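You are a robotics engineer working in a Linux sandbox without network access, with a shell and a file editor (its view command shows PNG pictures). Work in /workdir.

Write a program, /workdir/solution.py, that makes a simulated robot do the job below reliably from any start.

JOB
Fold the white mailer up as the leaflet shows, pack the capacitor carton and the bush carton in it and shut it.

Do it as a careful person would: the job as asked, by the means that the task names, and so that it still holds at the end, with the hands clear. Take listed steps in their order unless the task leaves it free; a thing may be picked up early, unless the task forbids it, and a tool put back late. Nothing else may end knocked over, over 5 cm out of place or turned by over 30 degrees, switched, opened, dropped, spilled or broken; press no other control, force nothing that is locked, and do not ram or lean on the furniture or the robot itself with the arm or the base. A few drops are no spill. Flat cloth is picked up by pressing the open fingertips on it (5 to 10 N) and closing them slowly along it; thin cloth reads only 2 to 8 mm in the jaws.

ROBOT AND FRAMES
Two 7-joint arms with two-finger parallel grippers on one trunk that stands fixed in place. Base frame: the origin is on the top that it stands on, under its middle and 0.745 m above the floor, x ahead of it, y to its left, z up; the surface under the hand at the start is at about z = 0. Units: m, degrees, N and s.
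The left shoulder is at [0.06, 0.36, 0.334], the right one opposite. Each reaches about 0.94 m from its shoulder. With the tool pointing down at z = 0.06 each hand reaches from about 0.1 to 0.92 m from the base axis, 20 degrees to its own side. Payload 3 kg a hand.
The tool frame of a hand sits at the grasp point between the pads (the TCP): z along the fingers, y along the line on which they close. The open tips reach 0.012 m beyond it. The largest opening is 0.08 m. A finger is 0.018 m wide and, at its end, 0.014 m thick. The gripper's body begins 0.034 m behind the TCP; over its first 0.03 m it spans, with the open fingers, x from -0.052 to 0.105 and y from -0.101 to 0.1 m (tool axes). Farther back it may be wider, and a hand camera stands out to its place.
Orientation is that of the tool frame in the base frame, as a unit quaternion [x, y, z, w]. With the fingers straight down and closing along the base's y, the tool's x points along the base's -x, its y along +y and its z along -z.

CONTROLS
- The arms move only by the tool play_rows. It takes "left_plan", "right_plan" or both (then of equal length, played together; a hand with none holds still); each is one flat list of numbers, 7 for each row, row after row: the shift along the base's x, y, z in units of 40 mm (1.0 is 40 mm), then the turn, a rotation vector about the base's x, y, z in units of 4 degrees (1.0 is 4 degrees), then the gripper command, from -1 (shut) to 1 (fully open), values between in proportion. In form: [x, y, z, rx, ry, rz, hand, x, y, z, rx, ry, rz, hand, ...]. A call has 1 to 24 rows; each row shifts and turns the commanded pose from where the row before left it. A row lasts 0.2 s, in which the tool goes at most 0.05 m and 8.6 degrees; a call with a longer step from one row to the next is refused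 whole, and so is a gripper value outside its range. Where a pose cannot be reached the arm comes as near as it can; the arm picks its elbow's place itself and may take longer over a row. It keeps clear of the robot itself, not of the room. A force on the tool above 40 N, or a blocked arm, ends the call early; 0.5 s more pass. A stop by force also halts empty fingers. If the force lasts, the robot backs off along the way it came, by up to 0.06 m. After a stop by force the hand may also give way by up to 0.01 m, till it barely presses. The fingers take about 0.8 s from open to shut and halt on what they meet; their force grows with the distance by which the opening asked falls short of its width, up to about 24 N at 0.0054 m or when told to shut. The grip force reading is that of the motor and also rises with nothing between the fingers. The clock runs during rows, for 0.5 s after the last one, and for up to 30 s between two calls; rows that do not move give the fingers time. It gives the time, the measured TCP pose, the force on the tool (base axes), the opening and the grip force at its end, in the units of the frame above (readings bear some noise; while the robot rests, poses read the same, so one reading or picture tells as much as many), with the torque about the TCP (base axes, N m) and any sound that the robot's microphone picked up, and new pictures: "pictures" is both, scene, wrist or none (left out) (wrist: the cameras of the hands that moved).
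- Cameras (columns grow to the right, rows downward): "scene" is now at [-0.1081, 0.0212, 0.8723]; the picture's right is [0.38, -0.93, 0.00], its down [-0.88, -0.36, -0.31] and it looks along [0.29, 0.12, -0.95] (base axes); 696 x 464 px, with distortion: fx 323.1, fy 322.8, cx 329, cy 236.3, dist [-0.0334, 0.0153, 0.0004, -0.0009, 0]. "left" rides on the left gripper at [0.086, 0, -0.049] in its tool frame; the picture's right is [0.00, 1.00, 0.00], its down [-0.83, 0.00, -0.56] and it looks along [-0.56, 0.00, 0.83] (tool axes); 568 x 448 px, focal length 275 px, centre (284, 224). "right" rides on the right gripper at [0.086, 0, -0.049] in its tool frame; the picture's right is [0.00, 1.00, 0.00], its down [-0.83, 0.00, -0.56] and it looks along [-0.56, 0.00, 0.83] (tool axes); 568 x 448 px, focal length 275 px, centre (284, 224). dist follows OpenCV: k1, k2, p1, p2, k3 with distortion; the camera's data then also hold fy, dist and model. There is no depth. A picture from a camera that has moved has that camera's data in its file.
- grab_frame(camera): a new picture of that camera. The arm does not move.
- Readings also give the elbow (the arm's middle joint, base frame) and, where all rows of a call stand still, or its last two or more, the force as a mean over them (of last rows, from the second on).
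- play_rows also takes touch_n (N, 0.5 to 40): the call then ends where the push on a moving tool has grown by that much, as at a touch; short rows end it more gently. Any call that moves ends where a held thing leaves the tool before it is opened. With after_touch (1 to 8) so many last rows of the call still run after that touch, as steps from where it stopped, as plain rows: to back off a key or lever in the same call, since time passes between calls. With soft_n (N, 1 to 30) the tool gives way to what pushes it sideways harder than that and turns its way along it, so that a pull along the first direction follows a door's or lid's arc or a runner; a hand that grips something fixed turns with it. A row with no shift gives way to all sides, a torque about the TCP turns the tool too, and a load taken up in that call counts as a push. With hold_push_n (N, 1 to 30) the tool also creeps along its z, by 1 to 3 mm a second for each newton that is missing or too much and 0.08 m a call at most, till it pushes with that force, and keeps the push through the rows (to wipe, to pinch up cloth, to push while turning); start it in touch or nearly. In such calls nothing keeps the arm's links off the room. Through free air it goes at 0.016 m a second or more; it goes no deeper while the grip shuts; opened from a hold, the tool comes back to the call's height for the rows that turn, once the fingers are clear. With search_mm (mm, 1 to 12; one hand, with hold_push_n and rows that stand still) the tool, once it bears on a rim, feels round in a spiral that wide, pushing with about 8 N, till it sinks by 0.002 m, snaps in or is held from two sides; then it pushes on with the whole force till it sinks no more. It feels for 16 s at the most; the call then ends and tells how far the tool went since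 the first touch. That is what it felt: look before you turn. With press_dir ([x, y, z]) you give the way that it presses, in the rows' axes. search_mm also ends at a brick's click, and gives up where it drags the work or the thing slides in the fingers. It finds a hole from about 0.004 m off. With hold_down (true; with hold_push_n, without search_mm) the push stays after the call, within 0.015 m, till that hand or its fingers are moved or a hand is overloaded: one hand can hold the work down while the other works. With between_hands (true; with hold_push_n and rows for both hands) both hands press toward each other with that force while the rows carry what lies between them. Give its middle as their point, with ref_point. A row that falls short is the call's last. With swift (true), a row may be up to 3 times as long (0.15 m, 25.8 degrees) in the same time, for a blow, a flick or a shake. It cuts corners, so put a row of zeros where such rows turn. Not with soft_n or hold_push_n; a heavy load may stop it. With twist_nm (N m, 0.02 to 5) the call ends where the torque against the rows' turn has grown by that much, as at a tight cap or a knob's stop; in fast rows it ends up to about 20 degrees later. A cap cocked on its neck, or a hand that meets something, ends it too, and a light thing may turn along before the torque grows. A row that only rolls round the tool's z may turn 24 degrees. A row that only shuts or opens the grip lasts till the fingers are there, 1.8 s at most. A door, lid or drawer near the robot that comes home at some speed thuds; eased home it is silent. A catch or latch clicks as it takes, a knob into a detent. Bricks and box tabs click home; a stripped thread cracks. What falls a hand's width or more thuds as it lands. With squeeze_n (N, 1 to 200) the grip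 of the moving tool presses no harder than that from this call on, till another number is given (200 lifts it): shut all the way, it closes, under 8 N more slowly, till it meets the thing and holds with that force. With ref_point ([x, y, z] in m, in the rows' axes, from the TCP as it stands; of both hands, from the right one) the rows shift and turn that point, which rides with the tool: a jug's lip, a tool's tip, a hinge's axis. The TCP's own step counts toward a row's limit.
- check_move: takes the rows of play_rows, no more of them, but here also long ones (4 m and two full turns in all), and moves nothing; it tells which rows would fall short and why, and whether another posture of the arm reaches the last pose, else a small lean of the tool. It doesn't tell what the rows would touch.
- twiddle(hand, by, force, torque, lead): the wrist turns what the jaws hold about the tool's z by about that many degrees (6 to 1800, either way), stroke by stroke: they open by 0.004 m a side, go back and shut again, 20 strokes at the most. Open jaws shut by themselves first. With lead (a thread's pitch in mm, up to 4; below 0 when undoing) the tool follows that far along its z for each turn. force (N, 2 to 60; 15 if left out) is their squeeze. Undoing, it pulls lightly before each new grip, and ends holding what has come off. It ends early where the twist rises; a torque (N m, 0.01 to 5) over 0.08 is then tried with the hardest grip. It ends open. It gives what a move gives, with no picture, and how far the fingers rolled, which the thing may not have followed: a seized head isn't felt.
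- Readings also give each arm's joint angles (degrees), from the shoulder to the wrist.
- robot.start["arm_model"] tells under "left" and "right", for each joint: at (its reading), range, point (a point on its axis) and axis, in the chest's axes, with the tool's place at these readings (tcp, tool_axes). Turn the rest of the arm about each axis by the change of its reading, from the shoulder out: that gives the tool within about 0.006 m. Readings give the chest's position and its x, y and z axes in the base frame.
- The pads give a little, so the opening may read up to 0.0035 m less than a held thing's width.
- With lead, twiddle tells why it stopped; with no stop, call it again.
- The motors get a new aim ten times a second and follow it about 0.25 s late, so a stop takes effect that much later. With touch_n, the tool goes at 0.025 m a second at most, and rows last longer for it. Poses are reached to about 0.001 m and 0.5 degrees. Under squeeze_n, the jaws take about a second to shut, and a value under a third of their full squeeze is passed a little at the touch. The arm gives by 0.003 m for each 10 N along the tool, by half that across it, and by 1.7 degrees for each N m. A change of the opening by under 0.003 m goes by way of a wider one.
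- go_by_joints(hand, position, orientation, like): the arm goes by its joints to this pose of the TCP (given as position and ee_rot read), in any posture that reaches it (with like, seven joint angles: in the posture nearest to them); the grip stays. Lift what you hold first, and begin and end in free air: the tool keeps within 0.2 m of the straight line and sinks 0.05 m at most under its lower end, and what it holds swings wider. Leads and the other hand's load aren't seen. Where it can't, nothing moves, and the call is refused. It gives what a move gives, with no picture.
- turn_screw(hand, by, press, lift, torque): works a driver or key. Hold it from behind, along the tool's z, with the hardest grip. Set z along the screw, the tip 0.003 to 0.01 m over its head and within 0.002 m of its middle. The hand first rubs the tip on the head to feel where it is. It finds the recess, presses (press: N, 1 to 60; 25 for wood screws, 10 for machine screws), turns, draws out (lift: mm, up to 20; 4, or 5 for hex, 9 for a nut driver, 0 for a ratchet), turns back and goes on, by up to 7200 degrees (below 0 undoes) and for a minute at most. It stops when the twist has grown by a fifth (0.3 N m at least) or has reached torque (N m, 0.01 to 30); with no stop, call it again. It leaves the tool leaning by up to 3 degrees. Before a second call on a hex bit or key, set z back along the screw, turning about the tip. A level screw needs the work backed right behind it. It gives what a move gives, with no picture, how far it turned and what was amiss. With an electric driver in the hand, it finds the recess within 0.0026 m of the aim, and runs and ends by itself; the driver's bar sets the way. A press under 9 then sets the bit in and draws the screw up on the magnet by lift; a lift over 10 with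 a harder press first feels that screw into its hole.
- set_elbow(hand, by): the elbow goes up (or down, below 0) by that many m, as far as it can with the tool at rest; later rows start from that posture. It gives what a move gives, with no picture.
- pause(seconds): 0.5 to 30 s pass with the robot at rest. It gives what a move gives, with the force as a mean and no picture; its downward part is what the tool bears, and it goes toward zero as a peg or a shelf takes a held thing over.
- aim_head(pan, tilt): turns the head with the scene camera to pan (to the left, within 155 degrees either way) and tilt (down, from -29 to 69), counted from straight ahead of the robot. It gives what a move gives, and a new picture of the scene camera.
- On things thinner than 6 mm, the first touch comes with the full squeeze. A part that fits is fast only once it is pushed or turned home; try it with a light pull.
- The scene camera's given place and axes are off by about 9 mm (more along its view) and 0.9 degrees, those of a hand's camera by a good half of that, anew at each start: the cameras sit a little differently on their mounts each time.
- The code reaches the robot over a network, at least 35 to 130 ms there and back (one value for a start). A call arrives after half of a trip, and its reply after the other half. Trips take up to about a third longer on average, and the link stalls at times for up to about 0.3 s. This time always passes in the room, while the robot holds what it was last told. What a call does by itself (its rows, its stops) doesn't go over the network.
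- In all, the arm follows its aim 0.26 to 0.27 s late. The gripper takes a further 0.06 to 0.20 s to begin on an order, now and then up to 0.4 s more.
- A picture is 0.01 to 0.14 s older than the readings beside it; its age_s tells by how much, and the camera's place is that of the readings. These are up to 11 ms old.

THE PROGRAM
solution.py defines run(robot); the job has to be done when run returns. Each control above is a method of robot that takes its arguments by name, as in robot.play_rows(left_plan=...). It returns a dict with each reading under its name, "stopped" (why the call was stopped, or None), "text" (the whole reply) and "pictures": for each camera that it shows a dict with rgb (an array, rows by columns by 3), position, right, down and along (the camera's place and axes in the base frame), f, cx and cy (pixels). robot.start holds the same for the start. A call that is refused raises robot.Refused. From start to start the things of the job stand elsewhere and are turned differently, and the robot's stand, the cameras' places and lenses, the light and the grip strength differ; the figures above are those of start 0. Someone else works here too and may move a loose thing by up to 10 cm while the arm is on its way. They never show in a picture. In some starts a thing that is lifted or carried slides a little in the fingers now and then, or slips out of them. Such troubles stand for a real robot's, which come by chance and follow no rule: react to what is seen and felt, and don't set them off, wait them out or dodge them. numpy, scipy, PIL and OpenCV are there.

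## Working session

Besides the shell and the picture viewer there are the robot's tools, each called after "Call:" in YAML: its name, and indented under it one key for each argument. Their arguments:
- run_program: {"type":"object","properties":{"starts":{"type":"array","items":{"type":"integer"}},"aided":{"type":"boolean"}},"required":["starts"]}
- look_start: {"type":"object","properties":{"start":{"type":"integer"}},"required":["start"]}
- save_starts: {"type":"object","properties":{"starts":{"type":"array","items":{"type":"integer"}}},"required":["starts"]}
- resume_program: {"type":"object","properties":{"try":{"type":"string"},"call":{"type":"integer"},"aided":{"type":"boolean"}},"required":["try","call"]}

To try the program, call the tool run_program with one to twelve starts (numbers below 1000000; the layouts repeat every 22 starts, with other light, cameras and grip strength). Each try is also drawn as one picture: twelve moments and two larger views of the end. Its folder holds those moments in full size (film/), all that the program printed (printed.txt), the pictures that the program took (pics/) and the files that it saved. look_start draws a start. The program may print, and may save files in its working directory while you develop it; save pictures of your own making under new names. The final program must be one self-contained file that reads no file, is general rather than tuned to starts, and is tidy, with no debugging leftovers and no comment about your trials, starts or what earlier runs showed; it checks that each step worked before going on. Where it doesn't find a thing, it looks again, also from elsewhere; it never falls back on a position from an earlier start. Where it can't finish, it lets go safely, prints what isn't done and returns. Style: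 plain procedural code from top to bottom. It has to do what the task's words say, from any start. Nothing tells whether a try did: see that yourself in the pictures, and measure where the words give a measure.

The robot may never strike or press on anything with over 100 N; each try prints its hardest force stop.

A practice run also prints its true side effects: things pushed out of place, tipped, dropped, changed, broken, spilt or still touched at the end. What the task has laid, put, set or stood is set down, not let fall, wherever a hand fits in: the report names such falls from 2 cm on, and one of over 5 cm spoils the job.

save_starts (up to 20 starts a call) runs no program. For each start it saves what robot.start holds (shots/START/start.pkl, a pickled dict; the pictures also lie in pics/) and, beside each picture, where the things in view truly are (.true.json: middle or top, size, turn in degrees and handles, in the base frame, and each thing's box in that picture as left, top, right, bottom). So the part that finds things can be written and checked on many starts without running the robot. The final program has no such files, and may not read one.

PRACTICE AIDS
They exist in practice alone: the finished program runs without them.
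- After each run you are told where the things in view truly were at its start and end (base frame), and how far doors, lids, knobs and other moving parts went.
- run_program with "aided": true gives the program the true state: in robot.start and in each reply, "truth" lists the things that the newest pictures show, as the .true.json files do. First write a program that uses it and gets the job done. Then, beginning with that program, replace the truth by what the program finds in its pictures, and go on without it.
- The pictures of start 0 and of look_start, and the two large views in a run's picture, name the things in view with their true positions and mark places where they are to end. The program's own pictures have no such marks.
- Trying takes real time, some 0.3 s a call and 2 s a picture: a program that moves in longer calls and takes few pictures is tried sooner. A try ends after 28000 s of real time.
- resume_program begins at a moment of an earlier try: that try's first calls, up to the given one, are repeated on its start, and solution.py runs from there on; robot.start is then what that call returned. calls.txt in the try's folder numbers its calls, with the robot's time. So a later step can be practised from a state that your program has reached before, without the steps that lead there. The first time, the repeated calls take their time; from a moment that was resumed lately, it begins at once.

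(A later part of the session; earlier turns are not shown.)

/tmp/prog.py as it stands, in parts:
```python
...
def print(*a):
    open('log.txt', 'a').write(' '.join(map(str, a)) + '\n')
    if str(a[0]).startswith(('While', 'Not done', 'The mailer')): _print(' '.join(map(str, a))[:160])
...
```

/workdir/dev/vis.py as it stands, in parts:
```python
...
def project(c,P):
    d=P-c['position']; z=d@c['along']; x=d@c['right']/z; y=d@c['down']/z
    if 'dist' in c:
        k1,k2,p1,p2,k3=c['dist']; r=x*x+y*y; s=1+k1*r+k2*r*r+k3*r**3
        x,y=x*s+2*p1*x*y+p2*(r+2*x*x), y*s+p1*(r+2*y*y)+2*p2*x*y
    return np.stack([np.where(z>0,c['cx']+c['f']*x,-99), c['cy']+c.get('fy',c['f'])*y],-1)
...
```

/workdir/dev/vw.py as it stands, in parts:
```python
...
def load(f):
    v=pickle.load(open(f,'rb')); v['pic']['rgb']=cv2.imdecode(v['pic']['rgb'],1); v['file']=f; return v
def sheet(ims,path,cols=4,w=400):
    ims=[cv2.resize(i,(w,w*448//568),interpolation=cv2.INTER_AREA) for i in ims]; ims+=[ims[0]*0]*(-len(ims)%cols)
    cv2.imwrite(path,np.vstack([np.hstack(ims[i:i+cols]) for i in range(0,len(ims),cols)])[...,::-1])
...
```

```bash
cd /workdir && cat src/c_steps.py
```

```text
# ---------------------------------------------------------------- holding and letting go

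def check(condition, complaint):
    if not condition:
        raise Trouble(complaint)


def clamp(hand):
    """Shut the jaws and make sure that they hold one layer of card."""
    set_gap(hand, 0, squeeze_n=200)
    check(1.2 < opening(hand) < 5.5, f'the {hand} hand did not get hold of the card')


def rise(hand):
    """Lift a hand clear of the mailer and take it to where it watches from."""
    pose = now.aim[hand]
    outward = spin(bearing(pose[:2] - SHOULDER[hand]))[:2, 0]
    lean = pose[4:6] + outward * max(0, 330 - (pose[:2] + 4 * pose[4:6] - SHOULDER[hand]) @ outward) / 4
    go(hand, np.r_[pose[:2], max(pose[2], 75), pose[3], lean, pose[6]], step=15)
    glide(hand, changed((2 * now.aim[hand] + WATCH[hand]) / 3, z=210), WATCH[hand])


def front_grip(side, high, gap=0, above=0):
    """The pose in which the other hand holds the front wall while this side is worked on."""
    angle, y, height, lean = (84, -42, 45, 0) if high else (86, -66, 24, -5)
    height = above or height
    return at(52.5 + height * cosd(angle), y, 1.5 + height * sind(angle), -90, 90 - angle, lean,
              gap, side)


def hold(side, station, high=False):
    """Have the front wall in the hand opposite this side, and the mailer at the station."""
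    hand, grip = HAND[-side], partial(front_grip, side, high)
    if now.holder != (side, high):
        let_go()
        look(hand)
        if np.linalg.norm(grip()[:2] - SHOULDER[hand]) < 298:
            glide(hand, AWAY[hand])     # too near this arm: the other one fetches it
            hold(-side, [232, -40, 0], high=True)
            let_go()
            look(hand)
        glide(hand, grip(50, 130) + np.r_[spin(now.box[2]) @ [25, 0, 0], 0, 0, 0, 0],
              grip(50, 68), swing=-10 if high else -30)
        go(hand, grip(36 if high else 48), step=5, touch_n=12)
        clamp(hand)
        now.holder = side, high
    carry(station, hand)
    show(hand, 'held')  #D


def let_go():
    if now.holder:
        side, high = now.holder
        now.holder = None
        set_gap(HAND[-side], 36)
        go(HAND[-side], front_grip(side, high, 36, 72))
        glide(HAND[-side], at(70, -45, 150, -80, gap=36, side=side), WATCH[HAND[-side]])


def retreat():
    """Let go of everything and lift both hands clear, the working hand first."""
    hands = sorted(SIDE, key=lambda hand: -now.aim[hand][2])
    now.holder = None
    for hand in hands * 2:
        try:
            if hand == 'right' and now.carrying:
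                now.carrying = False
                wait(1)
                if opening(hand) > 10:
                    go(hand, changed(now.aim[hand], z=9), step=5, touch_n=4)
            if now.aim[hand][2] < 215:
                set_gap(hand, min(80, opening(hand) + 20))
                rise(hand)
        except Trouble as trouble:
            print(f'While drawing back the {hand} hand: {trouble}')


# ---------------------------------------------------------------- getting ready

def park():
    """Take both hands to where they hide nothing and look down on the table beside the robot."""
    glide('right', changed(now.aim['right'], z=330), PARK['right'])
    if now.aim['left'][1] < 50:
        glide('left', [370, -60, 300, 80, 0, 0, 80])
    glide('left', PARK['left'])


def slot_grip(side, facing, z, gap):
    """The pose with the edges of both fingertips in the two slots of one side."""
    pose = at(0, 81 * side, z, 90 * facing, 0, -35 * facing, gap, by=(-9, 0, 0))
    return changed(pose, heading=wrap(pose[3] - 80) + 80)


def way_to_work_place():
    """Places that take the flat blank to where it is folded, without sweeping farther ahead."""
    x, y, turn = now.box
    corners = np.vstack([panel.corners for panel in PANELS.values()])
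    ahead = lambda angle: (corners @ spin(angle)[0, :2]).max()
    limit = max(385, x + ahead(turn))
    way = [np.array([min(np.clip(x, 192, 215), limit - ahead(angle)), -112, angle])
           for angle in np.linspace(turn, 0, int(abs(turn) / 15) + 2)]
    return list(np.linspace(now.box, way[0], int(abs(y + 112) / 50) + 2)[1:-1]) + way


def best_slot_grip(way):
    """The grip that takes the blank the farthest along its way, and how many places that is."""
    start, best = now.box, (0, None)
    for side, facing in ((1, 1), (-1, 1), (1, -1), (-1, -1)):
        poses = [slot_grip(side, facing, 90, 41), slot_grip(side, facing, 0, 41)]
        held = in_box(poses[-1])
        for now.box in way:
            poses.append(at(*held))
        now.box = start
        for count in range(len(way), best[0], -1):
            part = poses[:count + 2]
            wrists = [pose[0] - 220 * tool_axes(pose)[0, 2] for pose in part]
            if max(wrists) < 425 and reachable('left', *part):
                best = count, (side, facing)
                break
    return best


def nudge_blank():
    """Turn the blank by pushing at the edge of its tuck flap, to bring its slots within reach."""
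    way = np.sign(now.box[2])
    edge = partial(at, -228, -94 * way, lean_x=4)
    heading = wrap(now.box[2] - 130, 180) + 130
    glide('left', changed(edge(60), heading=heading))
    go('left', changed(edge(7), heading=heading))
    go('left', changed(edge(.8), heading=heading), step=1.5)
    carry(now.box - [0, 0, 40 * way], 'left', holding=False)


def slide_blank(grip, way):
    """Slide the flat blank along, held by the web between two slots, as far as the arm gets."""
    try:
        go('left', slot_grip(*grip, 90, 41))
        look('left', now.aim['left'], still=True)
        go('left', slot_grip(*grip, 7, 41), step=20)
        go('left', slot_grip(*grip, -.5, 41), step=1.5, rest=1)
        set_gap('left', 0, squeeze_n=200)
        show('left', 'slot')  #D
        check(27 < opening('left') < 36, 'the fingertips missed the slots')
        go('left', raised(now.aim['left'], .8))
        for place in way:
            carry(place, 'left')
    except Trouble as trouble:
        check('out of reach' in str(trouble), trouble)
    set_gap('left', 41)


def place_blank():
    """Bring the flat blank to where it is folded."""
    before = np.zeros(3)
    for _ in range(6):
        look('left', np.r_[now.box[:2] + [80, 30], 130, 45, 0, 0, 80])
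        now.box[2] = wrap(now.box[2] - 70) + 70
        way = way_to_work_place()
        if np.all(np.abs(way[-1] - now.box) < [6, 8, 3]):
            return
        stuck, before = np.abs(now.box - before).max() < 3, now.box.copy()
        count, grip = (0, None) if stuck else best_slot_grip(way)
        print('   slot', grip, count, len(way), now.box)  #D
        if grip:
            slide_blank(grip, way[:count])
        else:
            nudge_blank()
        go('left', raised(now.aim['left'], 8), step=3)
        go('left', changed(now.aim['left'], z=80))
    raise Trouble('the blank does not come to its place')


# ---------------------------------------------------------------- front and back wall

CORNER = (-9, -FINGER, 0)   # the rear outer corner of the shut fingertips


def press_down(pose):
    """Pin the blank to the table with the right hand's fingertips."""
    go('right', changed(pose, z=9))
    go('right', changed(pose, z=-5.5), step=1.2, rest=2)
    show('right', 'press')  #D
    check(force('right')[2] > 8, 'the right hand does not bear on the blank')


def pin_floor():
    """Bring the right hand down on the back of the floor."""
    look('left')
    glide('left', PARK['left'])
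    glide('right', [330, -90, 170, -180, 0, 0, 80])
    go('right', [250, -100, 100, -180, 0, 0, 80], at(-38, 22, 50, -180, 4, gap=80))
    press_down(at(-38, 22, 0, -180, 4, gap=80))
    glide('left', WATCH['left'], [310, -10, 190, 70, 0, 0, 80])
    look_from_front(still=True)


def look_from_front(expected=None, still=False):
    """Look with the left hand, its wrist turned away from the right one."""
    glide('left', at(135, 50, 110, 0, 0, 8, 80), swing=-24)
    look('left', now.aim['left'], expected, still)


def lift_by_edge(hand, on_edge):
    """Press a fingertip against the cut edge of a flat panel and swing it up by friction."""
    go(hand, raised(on_edge(0, 4), 70), raised(on_edge(0, 4), 6))
    go(hand, raised(on_edge(0, 4), .2), step=1.2, rest=1)
    go(hand, raised(on_edge(0, -6), .2), step=1.2, rest=1)
    show(hand, 'push')  #D
    go(hand, *[raised(on_edge(angle, -6), -.3) for angle in range(5, 71, 5)])
    show(hand, 'lifted')  #D
    go(hand, on_edge(70, 15), step=5)


def raise_front():
    """Lift the front wall by its edge, then bend it far over so that it stays up."""
    def on_edge(angle, off):
        radius = 58.5 + off
        return at(52.5 + radius * cosd(angle), 50, radius * sind(angle), 0, angle / 9, 13, by=CORNER)

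    def on_face(angle, off):
        return at(52.5 + 48 * cosd(angle) + off * sind(angle), 80,
                  1.5 + 48 * sind(angle) - off * cosd(angle),
                  np.interp(angle, [45, 130], [55, 20]),
                  np.interp(angle, [45, 75, 130], [22, 32, 41]), 6, by=CORNER)

    if now.fold['front'] < 15:
        place_blank()
    pin_floor()
    if now.fold['front'] < 25:
        lift_by_edge('left', on_edge)
    outside = partial(at, 111, 80, heading=55, lean_x=17, lean_y=6, by=CORNER)
    glide('left', outside(60), swing=25)
    go('left', outside(24))
    go('left', on_face(45, 9.5), on_face(60, 7.5), on_face(75, 6.5), on_face(90, 5.5), step=7)
    go('left', on_face(105, 2.5), on_face(120, 2.5), on_face(130, 2.5), step=7)
    show('left', 'over')  #D
    wait(25)
    go('left', on_face(105, 2.5), on_face(80, 6.5), outside(70), step=10)
    look_from_front({'front': 73})
    check(now.fold['front'] > 60, 'the front wall does not stay up')


def crease_back():
    """Pin the back wall and tip the floor up, so that the lid then stands off the table."""
    def on_wall(angle, radius, above=0):
        return at(-52.5 + radius * cosd(angle), 60, .7 + radius * sind(angle) + above, 0,
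                  np.interp(angle, [10, 47], [0, 24]), 7, by=CORNER)

    if now.aim['right'][2] > 0:
        pin_floor()
    go('right', raised(now.aim['right'], 14), step=4)
    press_down(at(-66, 20, 0, -180, 4, gap=80))
    look_from_front(still=True)
    go('left', on_wall(0, 138, 30), on_wall(0, 138, 4))
    go('left', on_wall(0, 110), step=4)
    go('left', on_wall(0, 102), step=1.2, rest=1)
    show('left', 'push')  #D
    go('left', *[on_wall(angle, np.interp(angle, [20, 47], [102, 105]))
                 for angle in np.linspace(2.5, 47, 19)], rest=1)
    show('left', 'tipped')  #D
    go('left', on_wall(35, 106), on_wall(22, 106), on_wall(18, 116), step=10)
    go('left', changed(now.aim['left'], z=80), at(95, 110, 130, 35))
    glide('left', WATCH['left'])
    # The right hand slides forward over the floor, which lays it flat, and pushes the mailer on.
    go('right', changed(now.aim['right'], z=5.5), step=3)
    go('right', at(30, 0, 5.5, -180, gap=80), step=10)
    go('right', at(42.5, 0, 5.5, -180, gap=80), step=3)
    carry([294, -106, 0], 'right', holding=False)
    go('right', at(20, 0, 5.5, -180, gap=80), at(10, -126, 14, -160, gap=80))
    settle('right', -60)
    look('left', expected={'back': 15})
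    check(now.fold['back'] > 8, 'the lid still lies flat')


def wing_grip(angle, gap=0):
    """The pose that holds the lid by its left wing, with the back wall at this angle."""
    pose = at(-52.5, 114, 138.5, 90, 0, 20, gap, finger=-1, by=(0, 0, -22))
    hinge, turn = at(-52.5, 0, 1.5)[:3], rotation(spin(now.box[2]) @ [0, angle - 90, 0])
    return pose_of(hinge + turn @ (pose[:3] - hinge), turn @ tool_axes(pose), pose[3], gap)


def raise_back():
    """Swing the lid up by its wing, grip it, and bend the back wall far over with it."""
    def on_wing(angle, heading, lean_x, lean_y, y=125.5, depth=14, off=0):
        radius = 133 + (125.5 - y) * .35
        return at(-52.5 - radius * cosd(angle), y, 1.5 + radius * sind(angle), heading, lean_x,
                  lean_y, 80, finger=-1, by=(0, off, -depth))

    if now.aim['right'][2] > 20:
        look('left')
        if now.fold['back'] > 60:
            return
        glide('right', at(28, -124, 90, -160, gap=80), at(10, -126, 14, -160, gap=80), swing=-60)
    press_down(at(28, -124, 0, -160, -3.8, -1.4, 80))
    look('left', still=True)
    glide('left', at(-104, 106, 150, 15, gap=80))
    go('left', on_wing(14, 12, -4, 18.5, depth=-30, off=15),
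       on_wing(14, 12, -4, 18.5, depth=18, off=10))
    go('left', on_wing(14, 16, -4, 18.5, depth=18, off=1), on_wing(23, 20, -4, 19, depth=15),
       on_wing(32, 25, -4.5, 19, depth=12), on_wing(34, 45, -5, 19), on_wing(36, 68, -5, 19),
       on_wing(40, 68, -6, 19, 105), step=10)
    go('left', *[on_wing(*row) for row in np.vstack([
        np.linspace([40, 68, -6, 20, 105, 14], [75, 85, -6, 20, 108, 18], 8),
        np.linspace([79, 86, -4, 20, 109, 19], [92, 90, 2, 20, 114, 22], 4)])], step=14, rest=1)
    go('left', *[wing_grip(92, gap) for gap in range(70, -1, -10)])
    show('left', 'wing')  #D
    clamp('left')

    go('right', changed(now.aim['right'], z=12), step=5)
    go('right', at(26, -126, 28, -160, 5, 0, 80), at(24, -135, 70, -160, 16, 0, 80),
       at(70, -165, 100, -150, 16, 0, 80))
    glide('right', ASIDE)

    # Lifted, the floor hangs from the back wall; set down on its front edge, it folds the crease.
    carry([228, -200, -9], 'left', lift=4)
    for angle, lift in ((94, 4), (94, 70), (105, 55), (115, 35), (125, 15)):
        glide('left', raised(wing_grip(angle), lift), swing=angle - 70)
    go('left', wing_grip(135), step=12, holding=True)
    show('left', 'over')  #D
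    wait(25)
    go('left', wing_grip(120), wing_grip(105), raised(wing_grip(96), 4), step=15, holding=True)
    for now.box in np.linspace(now.box, SIDE_STATION[1], 4)[1:]:
        glide('left', raised(wing_grip(96), 4), swing=25)
    go('left', wing_grip(94), step=3, holding=True)
    set_gap('left', 80)
    go('left', at(-45, 142, 120, 90, gap=80), at(10, 135, 150, 75, gap=80))
    look('left', expected={'back': 75})
    check(now.fold['back'] > 60, 'the back wall does not stay up')


# ---------------------------------------------------------------- ears and side walls

SIDE_STATION = {1: [236, -96, 12], -1: [198, 32, 16]}


def fold_ears(side):
    """Bend both ears of a side far in, so that they stay nearly square."""
    hand = HAND[side]
    pad = partial(at, side=side, finger=-1)
    back = partial(at, side=side, finger=1, by=(0, FINGER, 0))
    hold(side, SIDE_STATION[side])
    go(HAND[-side], changed(now.aim[HAND[-side]], z=front_grip(side, False)[2] - 1.5))
    look(hand)

    glide(hand, back(74, 117, 80, -7, -4, 0, 16), back(74, 117, 30, -7, -4, 0, 16))
    go(hand, back(51, 119, 27, -5, -2, 0, 40),
       *[back(x, y, 27, lean_y=(105 - y) / 10, gap=80)
         for x, y in ((28, 105), (18, 81), (22, 61), (33, 56))],
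       step=8, rest=1)
    show(hand, 'front ear')  #D
    go(hand, *[back(18, y, z, gap=80) for y, z in ((65, 27), (93, 27), (118, 50), (123, 80))])
< truncated lines 354-472 >
...ected={('outer', side): 90, ('top', side): 78, ('inner', side): 101,
                         ('front ear', side): 89, ('back ear', side): 89, 'back': 83})
    check(now.fold['outer', side] > 80, 'the tabs did not catch')
    now.latched.add(('inner', side))


# ---------------------------------------------------------------- cartons

PACK_STATION = [240, -55, -50]
SPOTS = {1: [(187, 187), (112, 195), (170, 250), (235, 175)],
         -1: [(290, -610), (220, -670), (345, -555)]}


def carton_grip(place, heading, lean, gap, above=0):
    """The pose that holds a carton lying at this place, or stands back from it by so much."""
    way = np.array([cosd(heading), sind(heading)])
    return np.r_[place[:2] + above * sind(lean) * way, 8 + above, heading, lean * way, gap]


def approach(place, gap=80):
    """Take the right hand to where it looks at this place and can work its way down from."""
    if place[1] > 0:
        if now.aim['left'][0] < 400:
            glide('left', [430, 260, 330, 90, 0, 0, 80])
        if now.aim['right'][1] < 100:
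            glide('right', [350, 110, 230, -50, 0, 0, gap])
        glide('right', [max(place[0] + 25, 200), place[1] - 35, 150, -50, 0, 0, gap])
    else:
        way = place[:2] - SHOULDER['right']
        spot = SHOULDER['right'] + way * max(1, 325 / np.linalg.norm(way))
        if now.aim['right'][1] > -330 > spot[1]:
            glide('right', ASIDE)
        glide('right', [*spot, 150, bearing(way) - 90, 0, 0, gap])


def carton_grips(name):
    """Ways to take a carton, as (heading, lean, width), with the plainest first."""
    carton, grips = now.cartons[name], []
    others = [other for key, other in now.cartons.items() if key != name]
    for quarter in range(4):
        heading = now.aim['right'][3] + wrap(carton.place[2] + 90 * quarter - now.aim['right'][3])
        width = carton.size[1 - quarter % 2]
        fingers = [carton.place[:2] + way * (width / 2 + 18) * spin(heading)[:2, 1]
                   for way in (1, -1)]
        blocked = any(np.all(np.abs((finger - other.place[:2]) @ spin(other.place[2])[:2, :2])
                             < np.array(other.size[:2]) / 2 + 12)
                      for finger in fingers for other in others)
        cost = 100 * blocked + 8 * (quarter % 2) + abs(heading - now.aim['right'][3]) / 30
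        grips += [(cost + abs(lean) + 3 * abs(skew), heading + skew, lean, width)
                  for lean in (0, 12, -15, 22, 30, -30) for skew in (0, -9, 9)]
    return [grip[1:] for grip in sorted(grips)]


def choose_grip(name):
    """Look at a carton from close by and find a grip on it that the right arm can reach."""
    find_carton(name)
    for heading, lean, width in carton_grips(name):
        grip = partial(carton_grip, now.cartons[name].place, heading, lean, min(80, width + 24))
        if reachable('right', grip(60), grip(0)):
            return heading, lean, width
    raise Trouble(f'the {name} is out of reach')


def pick_up(name, heading, lean, width):
    gap = min(80, width + 24)
    before = now.cartons[name].place
    go('right', carton_grip(before, heading, lean, gap, 60))
    check(spot_carton(name, 'right'), f'the {name} is no longer there')
    place = now.cartons[name].place
    check(np.linalg.norm((place - before)[:2]) < 20, f'the {name} has been moved')
    heading += wrap(place[2] - before[2], 90)
    go('right', carton_grip(place, heading, lean, gap, now.cartons[name].size[2] + 2))
    go('right', carton_grip(place, heading, lean, gap), step=5, touch_n=8)
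    set_gap('right', 0, squeeze_n=14)
    show('right', f'gripped {heading:.0f} {lean}')  #D
    check(abs(opening('right') - width) < 5, f'the {name} is not in the jaws')
    now.carrying = True
    go('right', carton_grip(place, heading, lean, 0, 24), holding=True, roughly=True)


def set_aside(name, width):
    """Set the held carton down on a free spot where it is out of the way and easy to take."""
    pose = now.aim['right']
    others = [other.place[:2] for key, other in now.cartons.items() if key != name]
    room = lambda spot: min([72] + [np.linalg.norm(other - spot) for other in others])
    spot = np.array(max(SPOTS[1 if pose[1] > 0 else -1], key=room))
    lean = pose[4] * cosd(pose[3]) + pose[5] * sind(pose[3])
    easy = bearing(spot - SHOULDER['right']) - 120 + 90 * (width > now.cartons[name].size[1])
    heading = pose[3] + np.clip(wrap(easy - pose[3], 180), -45, 45)
    grip = partial(carton_grip, spot, heading, lean)
    away = np.r_[pose[:2] + 2 * pose[4:6], pose[2:]]
    go('right', away, raised(grip(0), 24), step=15, holding=True, roughly=True)
    go('right', raised(grip(0), 24), raised(grip(0), 6), step=15, holding=True)
    go('right', raised(grip(0), 1), step=2)
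    now.carrying = False
    set_gap('right', min(80, width + 16))
    go('right', grip(min(80, width + 16), 70), roughly=True)
    now.cartons[name].place[:2] = spot


def ready_carton(name):
    """Have a carton lie clear of the mailer where an upright hand can take it by its width."""
    for _ in range(4):
        heading, lean, width = choose_grip(name)
        carton = now.cartons[name]
        in_the_way = not now.latched and -420 < carton.place[1] < 172
        if lean == 0 and width == carton.size[1] and not in_the_way:
            return heading, lean, width
        pick_up(name, heading, lean, width)
        set_aside(name, width)
    raise Trouble(f'the {name} cannot be laid ready')


def clear_table():
    """Move the cartons that lie in the way, or that the standing lid would put out of reach."""
    names = [name for name in CARTONS if now.cartons[name].place[1] > -420]
    for name in sorted(names, key=lambda name: -now.cartons[name].place[0]):
        ready_carton(name)
    if names:
        glide('right', [330, 60, 230, -50, 0, 0, 80], raised(WATCH['right'], 80))
    glide('right', ALOFT)
    glide('left', PARK['left'])


def packed(name):
    """Whether a carton was last seen lying inside the mailer."""
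    carton = now.cartons[name]
    x, y = spin(-now.box[2])[:2, :2] @ (carton.place[:2] - now.box[:2])
    return abs(x) < 40 and abs(y) < 66 and carton.size[2] < 50


def pack(name):
    """Set a carton down on the mailer's floor, beside the other one."""
    def lower(x, y, z, gap=0):
        pose = at(x, y, z, gap=gap)
        hop('right', pose, posture_with_roll('right', pose, -55))
        check(gap or opening('right') > 10, f'the {name} has slipped out of the fingers')

    if now.holder or np.any(np.abs(now.box - PACK_STATION) > [20, 20, 12]):
        glide('right', ASIDE)
        if now.holder:
            carry([215, -45, 5], 'left')
        hold(-1, PACK_STATION, high=True)
        let_go()
    if now.aim['left'][2] < 300:
        glide('left', PARK['left'])
    look('right')
    if spot_carton(name, 'right') and packed(name):
        return
    pick_up(name, *ready_carton(name))
    if now.aim['right'][1] > 0:
        go('right', changed(now.aim['right'], z=90), holding=True)
        glide('right', at(-120, 195, 120), at(-10, 190, 120), at(25, 110, 115))
    else:
        go('right', changed(now.aim['right'], z=70), holding=True)
        glide('right', [375, -450, 90, -110, 0, 0, 0], [350, -220, 100, -60, 0, 0, 0])
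    beside = [in_box(np.r_[now.cartons[other].place, 0, 0, 0, 0])[1]
              for other in CARTONS if other != name and packed(other)]
    y = -27 * np.sign(beside[0]) if beside else -27
    for x, z in ((20, 100), (6, 75), (6, 45), (6, 18)):
        lower(x, y, z)
    show('right', 'in')  #D
    gap, now.carrying = opening('right') + 10, False
    set_gap('right', gap, squeeze_n=200)
    for x, z in ((6, 45), (6, 75), (30, 110)):
        lower(x, y, z, gap)
    now.cartons[name].place = np.r_[at(6, y, 0)[:2], now.box[2]]
    set_gap('right', 80)
    check(spot_carton(name, 'right') and packed(name), f'the {name} does not lie in the mailer')


# ---------------------------------------------------------------- the lid

def fold_wing(side):
    """Bend a wing of the lid flat against the lid, so that it stays turned in."""
    hand = HAND[side]
    outer, inner = partial(at, side=side, finger=-1), partial(at, side=side, finger=1)
    if not now.holder:
        glide('right', ASIDE)
    hold(side, [225 - 3 * side, -32 - 50 * side, 0], high=True)
    look(hand)
    glide(hand, at(0, 150, 190, 70, 10, 0, 80, side), outer(-84, 118, 160, 85, 14, 0, 80),
          outer(-88, 118, 118, 85, 14, 0, 80))
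    go(hand, outer(-52, 116, 118, 88, 16, 3, 80), outer(-36, 108, 118, 82, 20, 5, 80),
       outer(-26, 96, 118, 72, 22, 8, 60), outer(-22, 85, 118, 62, 22, 10, 50), step=10, rest=1)
    show(hand, 'wing 90')  #D
    go(hand, outer(-22, 108, 118, 55, 26, 8, 50), outer(0, 126, 130, 30, 28, 6, 50),
       outer(0, 138, 130, 5, 28, 1, 0), rest=3)
    go(hand, inner(-46, 140, 112, 0, 32, 2, 0))
    go(hand, inner(-44, 118, 112, 0, 33, 8, 0), inner(-30, 90, 112, -5, 33, 10, 30),
       inner(-32, 70, 112, -5, 33, 13, 60), inner(-42, 54, 112, -5, 33, 15, 80),
       inner(-52, 48, 112, -5, 33, 15, 80), step=8, rest=1)
    show(hand, 'wing 170')  #D
    wait(3)
    go(hand, inner(-38, 56, 112, -5, 33, 15, 80), inner(-24, 80, 112, -5, 30, 9, 80),
       inner(-14, 100, 112, 0, 23, 4, 80), at(25, 122, 150, 10, 10, 0, 80, side), step=10)
    look(hand, expected={('wing', side): 99})
    carry([235, -30, 0], HAND[-side])
    check(now.fold['wing', side] > 85, 'the wing does not stay in')


def fold_tuck():
    """Grip the tuck flap and bend it forward, then push its edge down farther."""
    def gripped(angle, x, gap=0, length=18):
        return at(x + length * sind(angle), 40, 160.5 + length * cosd(angle), 90 + angle / 11,
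                  angle, 10, gap)

    def on_edge(angle, ahead, above):
        lid = np.interp(angle, [22, 36, 100], [-6, 3, 7])     # leaning back, it would tip the mailer
        return at(-58.7 + 101 * sind(lid) + 50.5 * sind(lid + angle) + ahead, 40,
                  60.2 + 101 * cosd(lid) + 50.5 * cosd(lid + angle) + above, 90,
                  np.interp(angle, [65, 100], [0, 23]), 0, 80, by=(0, 42, -46))

    hold(1, [242, -38, -13], high=True)
    look('left')
    if now.fold['tuck'] < 15:
        glide('left', gripped(0, -68, 80, 70))
        go('left', gripped(0, -68, 80), step=12)
        go('left', gripped(-3, -64, 20), gripped(-3, -60))
        clamp('left')
        go('left', gripped(20, -62), gripped(45, -66), turn=4, rest=1)
        show('left', 'bent')  #D
        go('left', gripped(18, -60))
        set_gap('left', 80)
        go('left', gripped(0, -55, 80, 70))
        now.fold['tuck'] = 20
        glide('left', WATCH['left'])
    let_go()
    look('left')
    glide('left', on_edge(22, 15, 70))
    go('left', on_edge(22, 3, 8), step=15)
    go('left', *[on_edge(angle, 1, 0) for angle in np.linspace(25, 100, 12)], step=6, rest=1)
    show('left', 'pushed')  #D
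    go('left', on_edge(70, 20, 5), on_edge(45, 25, 85))
    look('left', expected={'tuck': 55})
    check(now.fold['tuck'] > 30, 'the tuck flap does not stay bent')


def shut():
    """Crease the lid, back the mailer against the post's foot and steer the tuck flap in."""
    def rear(x, z, lean_x=18, lean_y=0):
        return at(x, 0, z, -45, lean_x, lean_y, 80, finger=-1, by=(-9, 0, 0))

    def flat(x, z, lean_x=12, lean_y=-15):
        return at(x, -55, z, -45, lean_x, lean_y, 80, finger=1, by=(9, 0, 0))

    def on_lid(angle, radius, lean=20):
        return rear(-65 + radius * sind(angle), 64 + radius * cosd(angle), lean)

    glide('left', PARK['left'])
    hold(1, [170, 0, 0], high=True)
    let_go()
    look('right')
    glide('right', rear(60, 215, 15))
    go('right', rear(-68, 215, 15))
    go('right', rear(-64, 176, 15), on_lid(10, 104, 15), on_lid(30, 106), step=7, rest=1)
    show('right', 'lid 30')  #D
    go('right', on_lid(50, 109), on_lid(70, 112, 22), on_lid(86, 116, 25), step=7)
    show('right', 'creased')  #D
    wait(10)
    go('right', on_lid(65, 120), on_lid(45, 125), rear(42, 175), step=10)
    look('right', expected={'lid': 39, 'tuck': 58, 'back': 90})
    glide('right', rear(42, 175))
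    go('right', rear(45, 125), rear(47, 106), step=5, rest=1)
    show('right', 'on')  #D
    carry([107, 0, 0], 'right', holding=False)
    show('right', 'foot')  #D
    go('right', rear(42, 92), rear(41, 80), rear(43, 70, 20, -4), step=4, rest=1)
    show('right', 'tucked')  #D
    go('right', flat(2, 72, 16, -12), flat(12, 68), flat(25, 61), step=3, turn=2)
    show('right', 'pressed')  #D
    wait(20)
    go('right', flat(25, 100), at(120, -40, 150, -45, gap=80))
    look('right', expected={'lid': 90, 'tuck': 89, 'back': 90})
    check(now.fold['lid'] + now.fold['back'] > 172, 'the lid does not stay shut')


# ---------------------------------------------------------------- the job

def begin(robot):
    now.robot, now.arms = robot, robot.start['arm_model']
    now.reading = robot.pause(seconds=.5)
    now.aim = {}
    for hand, side in SIDE.items():
        joints = now.reading[hand + '_joint angles']
        now.aim[hand] = measured(hand, side * (180 - joints[0] - joints[2] + joints[4] + joints[6]))
    now.box = np.zeros(3)
    now.fold = dict.fromkeys(PANELS, 0.)
    now.mounts = {camera: np.zeros(6) for camera in ('scene', *SIDE)}
    now.cartons, now.latched, now.holder, now.carrying, now.clicks = {}, set(), None, False, 0


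def survey():
    park()
    find_mailer()
    for name in CARTONS:
        search_carton(name)


STEPS = [
    ('finding the things', survey),
    ('clearing the table', clear_table),
    ('measuring the left camera', calibrate, 'left'),
    ('placing the blank', place_blank),
    ('measuring the right camera', calibrate, 'right'),
    ('raising the front wall', raise_front),
    ('creasing the back wall', crease_back),
    ('raising the back wall', raise_back),
    ('folding the left ears', fold_ears, 1),
    ('raising the left wall', raise_side, 1),
    ('rolling the left wall in', roll_side, 1),
    ('folding the right ears', fold_ears, -1),
    ('raising the right wall', raise_side, -1),
    ('rolling the right wall in', roll_side, -1),
    *[(f'packing the {name}', pack, name) for name in CARTONS],
    ('folding the right wing', fold_wing, -1),
    ('folding the left wing', fold_wing, 1),
    ('folding the tuck flap', fold_tuck),
    ('shutting the lid', shut),
]


def run(robot):
    begin(robot)
    for number, (title, step, *arguments) in enumerate(STEPS):
        for _ in range(TRIES):
            try:
                debug_step(number, title)  #D
                step(*arguments)
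                break
            except Trouble as trouble:
                print(f'While {title}: {trouble}')
                debug_trouble()  #D
                retreat()
        else:
            print('Not done: ' + ', '.join(step[0] for step in STEPS[number:]))
            return
    print('The mailer is folded, packed and shut.')
```

```bash
cd /workdir && sed -n 350,476p src/c_steps.py
```

```text
         for x, y in ((28, 105), (18, 81), (22, 61), (33, 56))],
       step=8, rest=1)
    show(hand, 'front ear')  #D
    go(hand, *[back(18, y, z, gap=80) for y, z in ((65, 27), (93, 27), (118, 50), (123, 80))])

    # The outer finger reaches under the wing and fetches the back ear forward ...
    glide(hand, pad(-50, 150, 75, 60, 10, 10, 80), pad(-82, 146, 27, 60, 12, 20, 80),
          pad(-82, 120, 27, 60, 12, 20, 80), swing=28)
    go(hand, pad(-66, 121, 27, 60, 12, 20, 80), pad(-45, 121, 27, 45, 14, 14, 80),
       pad(-27, 108, 27, 25, 14, 12, 60), pad(-21, 88, 27, 5, 12, 12, 36), step=10, rest=1)
    show(hand, 'back ear 1')  #D
    go(hand, pad(-17, 100, 27, 5, 12, 10, 36), pad(-14, 116, 32, 5, 12, 8, 36),
       pad(-14, 125, 64, 5, 12, 4, 36), pad(-22, 152, 64, 8, 16, 0, 6), step=15)
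    # ... and the back of the inner finger pushes it on toward the back wall.
    glide(hand, back(-26, 134, 28, 8, 16, 0, 6), swing=10)
    go(hand, back(-24, 116, 28, 8, 16, 0, 12), back(-14, 100, 28, 8, 16, 0, 40),
       back(-12, 84, 28, 8, 16, 0, 70), back(-14, 66, 28, 8, 20, 0, 80),
       back(-22, 55, 28, 8, 20, 0, 80), back(-32, 49, 28, 8, 22, 0, 80), step=8, rest=1)
    show(hand, 'back ear 2')  #D
    go(hand, back(-22, 60, 28, 8, 20, 0, 80), back(-16, 76, 28, 8, 16, 0, 70),
       back(-14, 100, 28, 8, 14, 0, 50), back(-5, 120, 70, 8, 8, 0, 30), step=15)
    glide(hand, at(15, 120, 150, 20, gap=30, side=side))
    ears = [('front ear', side), ('back ear', side)]
    look(hand, expected=dict.fromkeys(ears, 80))
    check(min(now.fold[ear] for ear in ears) > 65, 'an ear does not stay in')


def raise_side(side):
    """Curl the inner wall up by its edge, grip it, and pull the outer wall up with it."""
    def on_edge(angle, off):
        radius = 65.5 + off
        return at(27, 147.5 + radius * cosd(angle), radius * sind(angle), 90, 11, angle / 12,
                  side=side, by=(-9, FINGER, 0))

    def behind(y, z, gap=80):
        return at(27, y, z, 0, 1, 2, gap, side, finger=-1)

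    def gripped(angle, lean, gap=0):
        return at(27, 91 - angle / 30 + 59.5 * cosd(angle) + 48 * sind(lean),
                  1.5 + 59.5 * sind(angle) + 47 * cosd(lean), 0, 0, lean, gap, side)

    hand = HAND[side]
    hold(side, SIDE_STATION[side] + np.array([2, -16, -4]) * (side > 0))
    look(hand)
    if now.fold['top', side] + now.fold['inner', side] < 22:
        glide(hand, on_edge(70, 60), raised(on_edge(0, 4), 70))
        lift_by_edge(hand, on_edge)
    glide(hand, behind(205, 85), behind(219, 55), swing=-30)
    go(hand, behind(219, 16), step=10)
    go(hand, behind(204, 20), behind(188, 30, 66), behind(172, 42, 50), behind(161, 50, 38),
       *[behind(155, 51, gap) for gap in (30, 20, 10, 0)], step=6)
    show(hand, 'curl')  #D
    clamp(hand)
    go(hand, *[gripped(angle, max(6 - .6 * angle, -14)) for angle in range(6, 61, 6)],
       gripped(70, -12), gripped(86, -8), rest=10, holding=True)
    show(hand, 'pulled')  #D
    go(hand, gripped(70, -6), gripped(60, 0), gripped(48, 4))
    set_gap(hand, 30)
    go(hand, changed(now.aim[hand], z=130))
    look(hand, expected={('outer', side): 40, ('top', side): 32, ('inner', side): 8})
    check(now.fold['outer', side] > 25, 'the side wall does not stay up')


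def astride(side, y, z, gap=36, x=-2, lean=0):
    """The pose with the back of the inner finger here and the other finger farther out."""
    return at(x, y, z, 3.5 * lean, 0, lean, gap, side, finger=1, by=(0, FINGER, 0))


def latch(side):
    """Fold the inner wall down over the ears and press it home till its tabs click."""
    hand, push = HAND[side], partial(astride, side)
    go(hand, push(50, 76, 44, lean=-1), push(45, 60, 54), push(44, 50, 54), step=5, touch_n=20)
    go(hand, push(42, 44, 38), push(41, 26), step=6, touch_n=20)
    show(hand, 'astride')  #D
    now.clicks = 0
    go(hand, *[push(77 - gap, 22, gap) for gap in (31, 26, 21, 16, 12, 8)], rest=3)
    # The palm flattens the wall's top while the tabs are still clear of the floor.
    go(hand, push(54, 22, 23), rest=2)
    go(hand, push(54, 10.5, 23), step=1.5, rest=15)
    show(hand, 'flattened')  #D
    # They meet the slots when the wall is pinched flat, but so lightly that it can still slide.
    for gap, y in ((9.5, 85.5), (10.5, 86.5), (9, 85), (10, 85.5), (11, 87), (8.5, 86), (10, 84)):
        go(hand, changed(now.aim[hand], z=22), push(59, 22, 18), rest=2)
        home = push(y - gap / 2 - FINGER, 11, gap)
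        go(hand, raised(home, 11), rest=3)
        show(hand, f'gap {gap} {opening(hand):.1f}')  #D
        go(hand, home, step=1.5, rest=4)
        show(hand, f'pressed {opening(hand):.1f}')  #D
        for squeeze in (4, 10):
            if not now.clicks:
                set_gap(hand, squeeze)
                show(hand, f'squeezed {opening(hand):.1f}')  #D
        if now.clicks:
            break
    go(hand, changed(now.aim[hand], z=20), push(53, 20), rest=3)
    check(now.clicks, 'the tabs did not click')


def roll_side(side):
    """Push the outer wall upright and roll the inner wall in."""
    hand, holder, push = HAND[side], HAND[-side], partial(astride, side)
    hold(side, SIDE_STATION[side])
    look(hand)
    glide(hand, push(175, 130, 4, 30, -6), push(175, 78, 4, 30, -6))
    go(hand, push(150, 80, 8, 23, -5), push(120, 92, 20, 12, -3), push(95, 100, 20, 3, -2),
       push(75, 100, 20, lean=-2), push(62, 94, 20, lean=-2), step=10)
    show(hand, 'rolled')  #D
    propped = now.fold['back'] < 80 and ('inner', -side) not in now.latched
    if propped:     # the foot of the robot's post stands the back wall upright, ear and all
        go(holder, changed(now.aim[holder], lean_y=0))
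        carry([175, -25, 0], holder, hand)
        settle(hand)
        carry([108, -18, 0], holder, hand)
        show(hand, 'propped')  #D
    try:
        latch(side)
    finally:
        go(hand, changed(now.aim[hand], z=60), push(53, 80, lean=-2), roughly=True)
        if propped:
            carry([175, -25, 0], holder, hand)
            carry([230, -45, 0], holder, hand)
    glide(hand, at(15, 105, 150, 20, gap=36, side=side))
    look(hand, expected={('outer', side): 90, ('top', side): 78, ('inner', side): 101,
                         ('front ear', side): 89, ('back ear', side): 89, 'back': 83})
    check(now.fold['outer', side] > 80, 'the tabs did not catch')
    now.latched.add(('inner', side))
```

```bash
cd /workdir && cat dev/vw.py dev/vis.py; ls dev; ls runs | tail -22; python3 - <<'E'
import pickle,glob
v=pickle.load(open(sorted(glob.glob('runs/123*/v*.pkl'))[3],'rb'))
for k,x in v.items():
    if k=='pic': print({a:b for a,b in x.items() if a!='rgb'})
    elif k=='truth': print(list(x)); print(x['white mailer']); print(x['lid']); print(x['bush carton'])
    elif k=='reading': print(list(x))
    elif k not in('fold','seen'): print(k,x)
E
```

```text
import pickle,glob,sys,cv2,numpy as np
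def load(f):
    v=pickle.load(open(f,'rb')); v['pic']['rgb']=cv2.imdecode(v['pic']['rgb'],1); v['file']=f; return v
def sheet(ims,path,cols=4,w=400):
    ims=[cv2.resize(i,(w,w*448//568),interpolation=cv2.INTER_AREA) for i in ims]; ims+=[ims[0]*0]*(-len(ims)%cols)
    cv2.imwrite(path,np.vstack([np.hstack(ims[i:i+cols]) for i in range(0,len(ims),cols)])[...,::-1])
if __name__=='__main__':
    o=[]
    for f in sys.argv[1:]:
        v=load(f); i=v['pic']['rgb'].copy(); cv2.putText(i,f[-7:-4]+' '+v['camera'][0]+' '+v['step'],(5,22),0,.7,(255,0,255),2); o.append(i)
    sheet(o,'/tmp/sheet.png',5,390)
import numpy as np, json, cv2
from PIL import Image
from scipy.spatial.transform import Rotation as Rot
def load(f):
    c=json.load(open(f.replace('.png','.json'))); c={k:(np.array(v) if isinstance(v,list) else v) for k,v in c.items()}
    c['rgb']=np.array(Image.open(f).convert('RGB')); return c
def project(c,P):
    d=P-c['position']; z=d@c['along']; x=d@c['right']/z; y=d@c['down']/z
    if 'dist' in c:
        k1,k2,p1,p2,k3=c['dist']; r=x*x+y*y; s=1+k1*r+k2*r*r+k3*r**3
        x,y=x*s+2*p1*x*y+p2*(r+2*x*x), y*s+p1*(r+2*y*y)+2*p2*x*y
    return np.stack([np.where(z>0,c['cx']+c['f']*x,-99), c['cy']+c.get('fy',c['f'])*y],-1)
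def rect(c,o,ex,ey,xr,yr,res,grid=0.01,off=0.5):
    xs=np.arange(xr[0],xr[1],res); ys=np.arange(yr[1],yr[0],-res)
    P=np.asarray(o)+xs[None,:,None]*np.asarray(ex)+ys[:,None,None]*np.asarray(ey)
    uv=(project(c,P)-off).astype(np.float32)
    im=cv2.remap(c['rgb'],uv[...,0],uv[...,1],cv2.INTER_CUBIC)
    if grid:
        ov=im.copy()
        for k in range(int(np.ceil(xr[0]/grid)),int(xr[1]/grid)+1):
            X=int(round((k*grid-xr[0])/res)); cv2.line(ov,(X,0),(X,len(ys)),(0,90,255),1)
            if k%2==0: cv2.putText(im,f'{k*grid*1000:.0f}',(X+1,12),0,0.4,(255,0,0)); cv2.putText(ov,f'{k*grid*1000:.0f}',(X+1,12),0,0.4,(255,0,0))
        for k in range(int(np.ceil(yr[0]/grid)),int(yr[1]/grid)+1):
            Y=int(round((yr[1]-k*grid)/res)); cv2.line(ov,(0,Y),(len(xs),Y),(0,90,255),1)
            if k%2==0: cv2.putText(im,f'{k*grid*1000:.0f}',(1,Y-1),0,0.4,(255,0,0)); cv2.putText(ov,f'{k*grid*1000:.0f}',(1,Y-1),0,0.4,(255,0,0))
        im=cv2.addWeighted(im,0.72,ov,0.28,0)
    return im
f.py
k.py
kin.py
last_experiment.py
layouts.py
lib0.py
lib1.py
lrun.py
m084.py
mont.py
p.py
pk.py
post.py
s1.py
s2.py
s3.py
sim.py
t.py
t1.py
t2.py
t3.py
t4.py
vis.py
vw.py
113_start0
113_start7
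114_start0
114_start1
114_start3
114_start7
115_start1
115_start3
115_start4
115_start5
115_start7
116_start14
116_start19
116_start4
116_start7
117_start14
118_start14
119_start14
120_start14
121_start14
122_start14
123_start14
{'position': array([0.2775, 0.1278, 0.2922]), 'right': array([ 0.967 , -0.2545, -0.0033]), 'down': array([-0.2084, -0.7989,  0.5643]), 'along': array([-0.1462, -0.545 , -0.8256]), 'f': 274.8, 'cx': 284.0, 'cy': 224.0, 'age_s': 0.051}
camera left
tag None
step folding the left ears
['white mailer', 'capacitor carton', 'inside', 'bush carton', 'left front ear', 'front wall', 'left lid wing', 'right front ear', 'tuck flap', 'lid', 'left outer wall', 'left wall top', 'left back ear', 'left inner wall', 'back wall', 'right lid wing', 'right outer wall', 'right wall top', 'right inner wall', 'right back ear']
{'name': 'white mailer', 'centre': [0.237, -0.097, 0.002], 'size': [0.176, 0.105, 0.003], 'yaw': 102.0, 'tilt': 0, 'foot_top_z': [0.0, 0.003]}
{'name': 'white mailer lid', 'centre': [0.147, -0.116, 0.104], 'moves': 'turns', 'axis': [-0.21, 0.98, 0.0], 'pivot': [0.165, -0.112, 0.057], 'now': 0.3, 'shut_open': [90.0, 0.0]}
{'name': 'bush carton', 'centre': [0.257, -0.694, 0.009], 'size': [0.055, 0.036, 0.017], 'yaw': -164.0, 'tilt': 0, 'foot_top_z': [0.0, 0.017]}
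aim {'left': array([2.55045994e+02, 4.50894646e+01, 2.30000123e+02, 7.52070740e+01,
       2.51573462e-01, 4.90763180e-02, 8.00000000e+01]), 'right': array([ 303.69623428, -148.63834429,   25.37996519,  -77.96499393,
          5.15272544,   -4.02247982,    2.7       ])}
box [236. -96.  12.]
['stopped', 'text', 'time_s', 'left_position', 'left_ee_rot', 'left_ft_force', 'left_wrist_torque', 'left_width', 'left_finger_force', 'left_joint angles', 'left_elbow', 'right_position', 'right_ee_rot', 'right_ft_force', 'right_wrist_torque', 'right_width', 'right_finger_force', 'right_joint angles', 'right_elbow', "right joints allow a turn about the tool's z of", 'chest position', 'chest axes', 'head pan, tilt']
mounts {'scene': array([0., 0., 0., 0., 0., 0.]), 'left': array([0., 0., 0., 0., 0., 0.]), 'right': array([0., 0., 0., 0., 0., 0.])}
cartons {'capacitor carton': namespace(place=array([ 321., -609.,  -71.]), size=(62, 40, 18)), 'bush carton': namespace(place=array([ 257., -694., -164.]), size=(55, 36, 17))}
holder (1, False)
```

```bash
cd /workdir && python3 - <<'E'
import sys,glob; sys.path.insert(0,'dev')
from vw import *
for f in sorted(glob.glob('runs/123*/v*.pkl')):
    v=pickle.load(open(f,'rb')); print(f[-7:-4],v['camera'][0],v['step'][:22],'E' if v['tag'] else '',end=' | ')
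print()
for d in sorted(glob.glob('runs/11[4-9]*')+glob.glob('runs/12*')): print(d[5:],len(glob.glob(d+'/v*.pkl')),end='; ')
o=[load(f'runs/123_start14/v{n:03d}.pkl')['pic']['rgb'] for n in (5,7,9,15,17,30)]
sheet(o,'/tmp/sheet.png',3,568)
E
```

```text
001 r folding the left ears  | 002 l folding the left ears  | 003 r folding the left ears  | 004 l folding the left ears  | 005 l folding the left ears E | 006 l raising the left wall  | 007 l raising the left wall E | 008 l rolling the left wall   | 009 l rolling the left wall  E | 010 l folding the right ears  | 011 r folding the right ears  | 012 r folding the right ears E | 013 r raising the right wall  | 014 r raising the right wall E | 015 r rolling the right wall  | 016 r rolling the right wall E | 017 l packing the capacitor   | 018 r packing the capacitor   | 019 r packing the capacitor  E | 020 r packing the capacitor  E | 021 r packing the capacitor  E | 022 r packing the capacitor  E | 023 r packing the bush carto  | 024 r packing the bush carto E | 025 r packing the bush carto E | 026 r packing the bush carto E | 027 r packing the bush carto E | 028 l folding the right wing  | 029 r folding the right wing  | 030 r folding the right wing E | 031 r folding the left wing  | 032 l folding the left wing  | 033 l folding the left wing E | 034 l folding the tuck flap  | 035 l folding the tuck flap  | 036 l folding the tuck flap E | 037 r shutting the lid  | 038 r shutting the lid  | 
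114_start0 25; 114_start1 17; 114_start3 10; 114_start7 18; 115_start1 23; 115_start3 29; 115_start4 20; 115_start5 31; 115_start7 25; 116_start14 28; 116_start19 12; 116_start4 37; 116_start7 33; 117_start14 3; 118_start14 10; 119_start14 13; 120_start14 12; 121_start14 11; 122_start14 17; 123_start14 38; 
```

View /tmp/sheet.png

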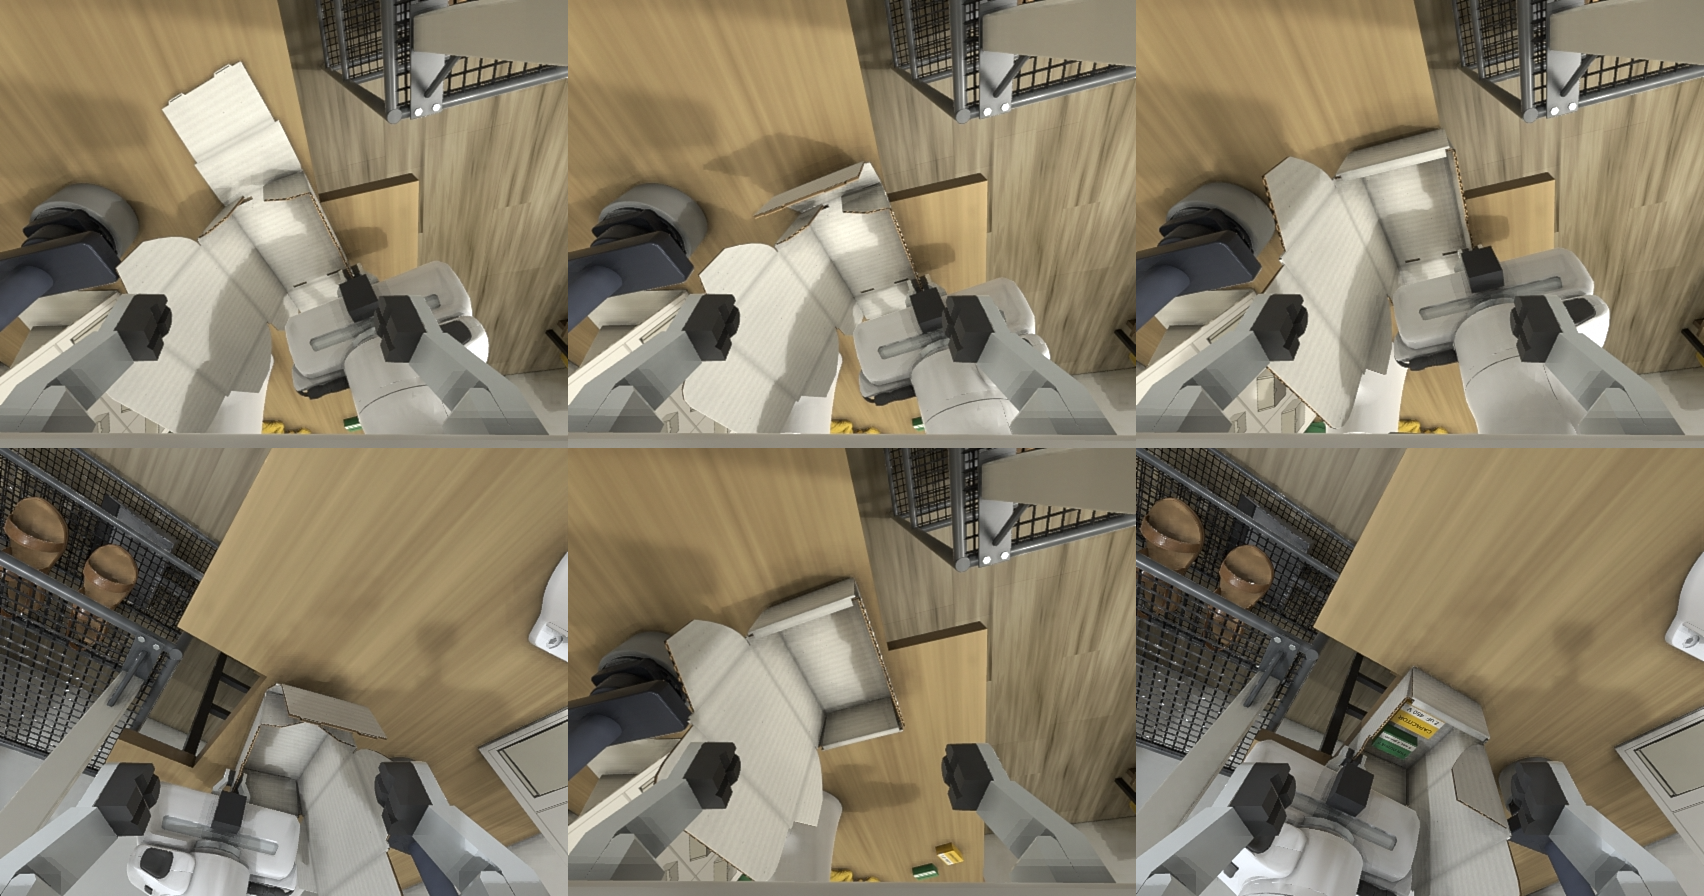

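```bash
cd /workdir && cat > /tmp/c.py <<'E'
import sys,glob; sys.path.insert(0,'dev')
from vw import *
import vis
o=[];st=[]
for f in sorted(glob.glob('runs/11[4-6]*/v*.pkl')+glob.glob('runs/123*/v*.pkl')):
    v=pickle.load(open(f,'rb'))
    if not isinstance(v['tag'],str) or v['tag'] not in v['seen']: continue
    v=load(f); t=v['truth'][v['tag']]; c=np.array(t['centre']); u=vis.project(v['pic'],c); d=np.linalg.norm(c-v['pic']['position'])
    if not(0<u[0]<568 and 0<u[1]<448): continue
    s=130/(.13*v['pic']['f']/d)
    o.append(cv2.putText(cv2.warpAffine(v['pic']['rgb'],np.array([[s,0,65-s*u[0]],[0,s,65-s*u[1]]]),(130,130),flags=2),f[5:8]+f[14:].replace('/v0',' ')[:-4]+v['camera'][0],(2,11),0,.4,(255,0,255)))
print(len(o)); o=o[:84]; o+=[o[0]*0]*(-len(o)%12)
cv2.imwrite('/tmp/sheet.png',np.vstack([np.hstack(o[i:i+12]) for i in range(0,len(o),12)])[...,::-1])
E
python3 /tmp/c.py
```

```text
95
```

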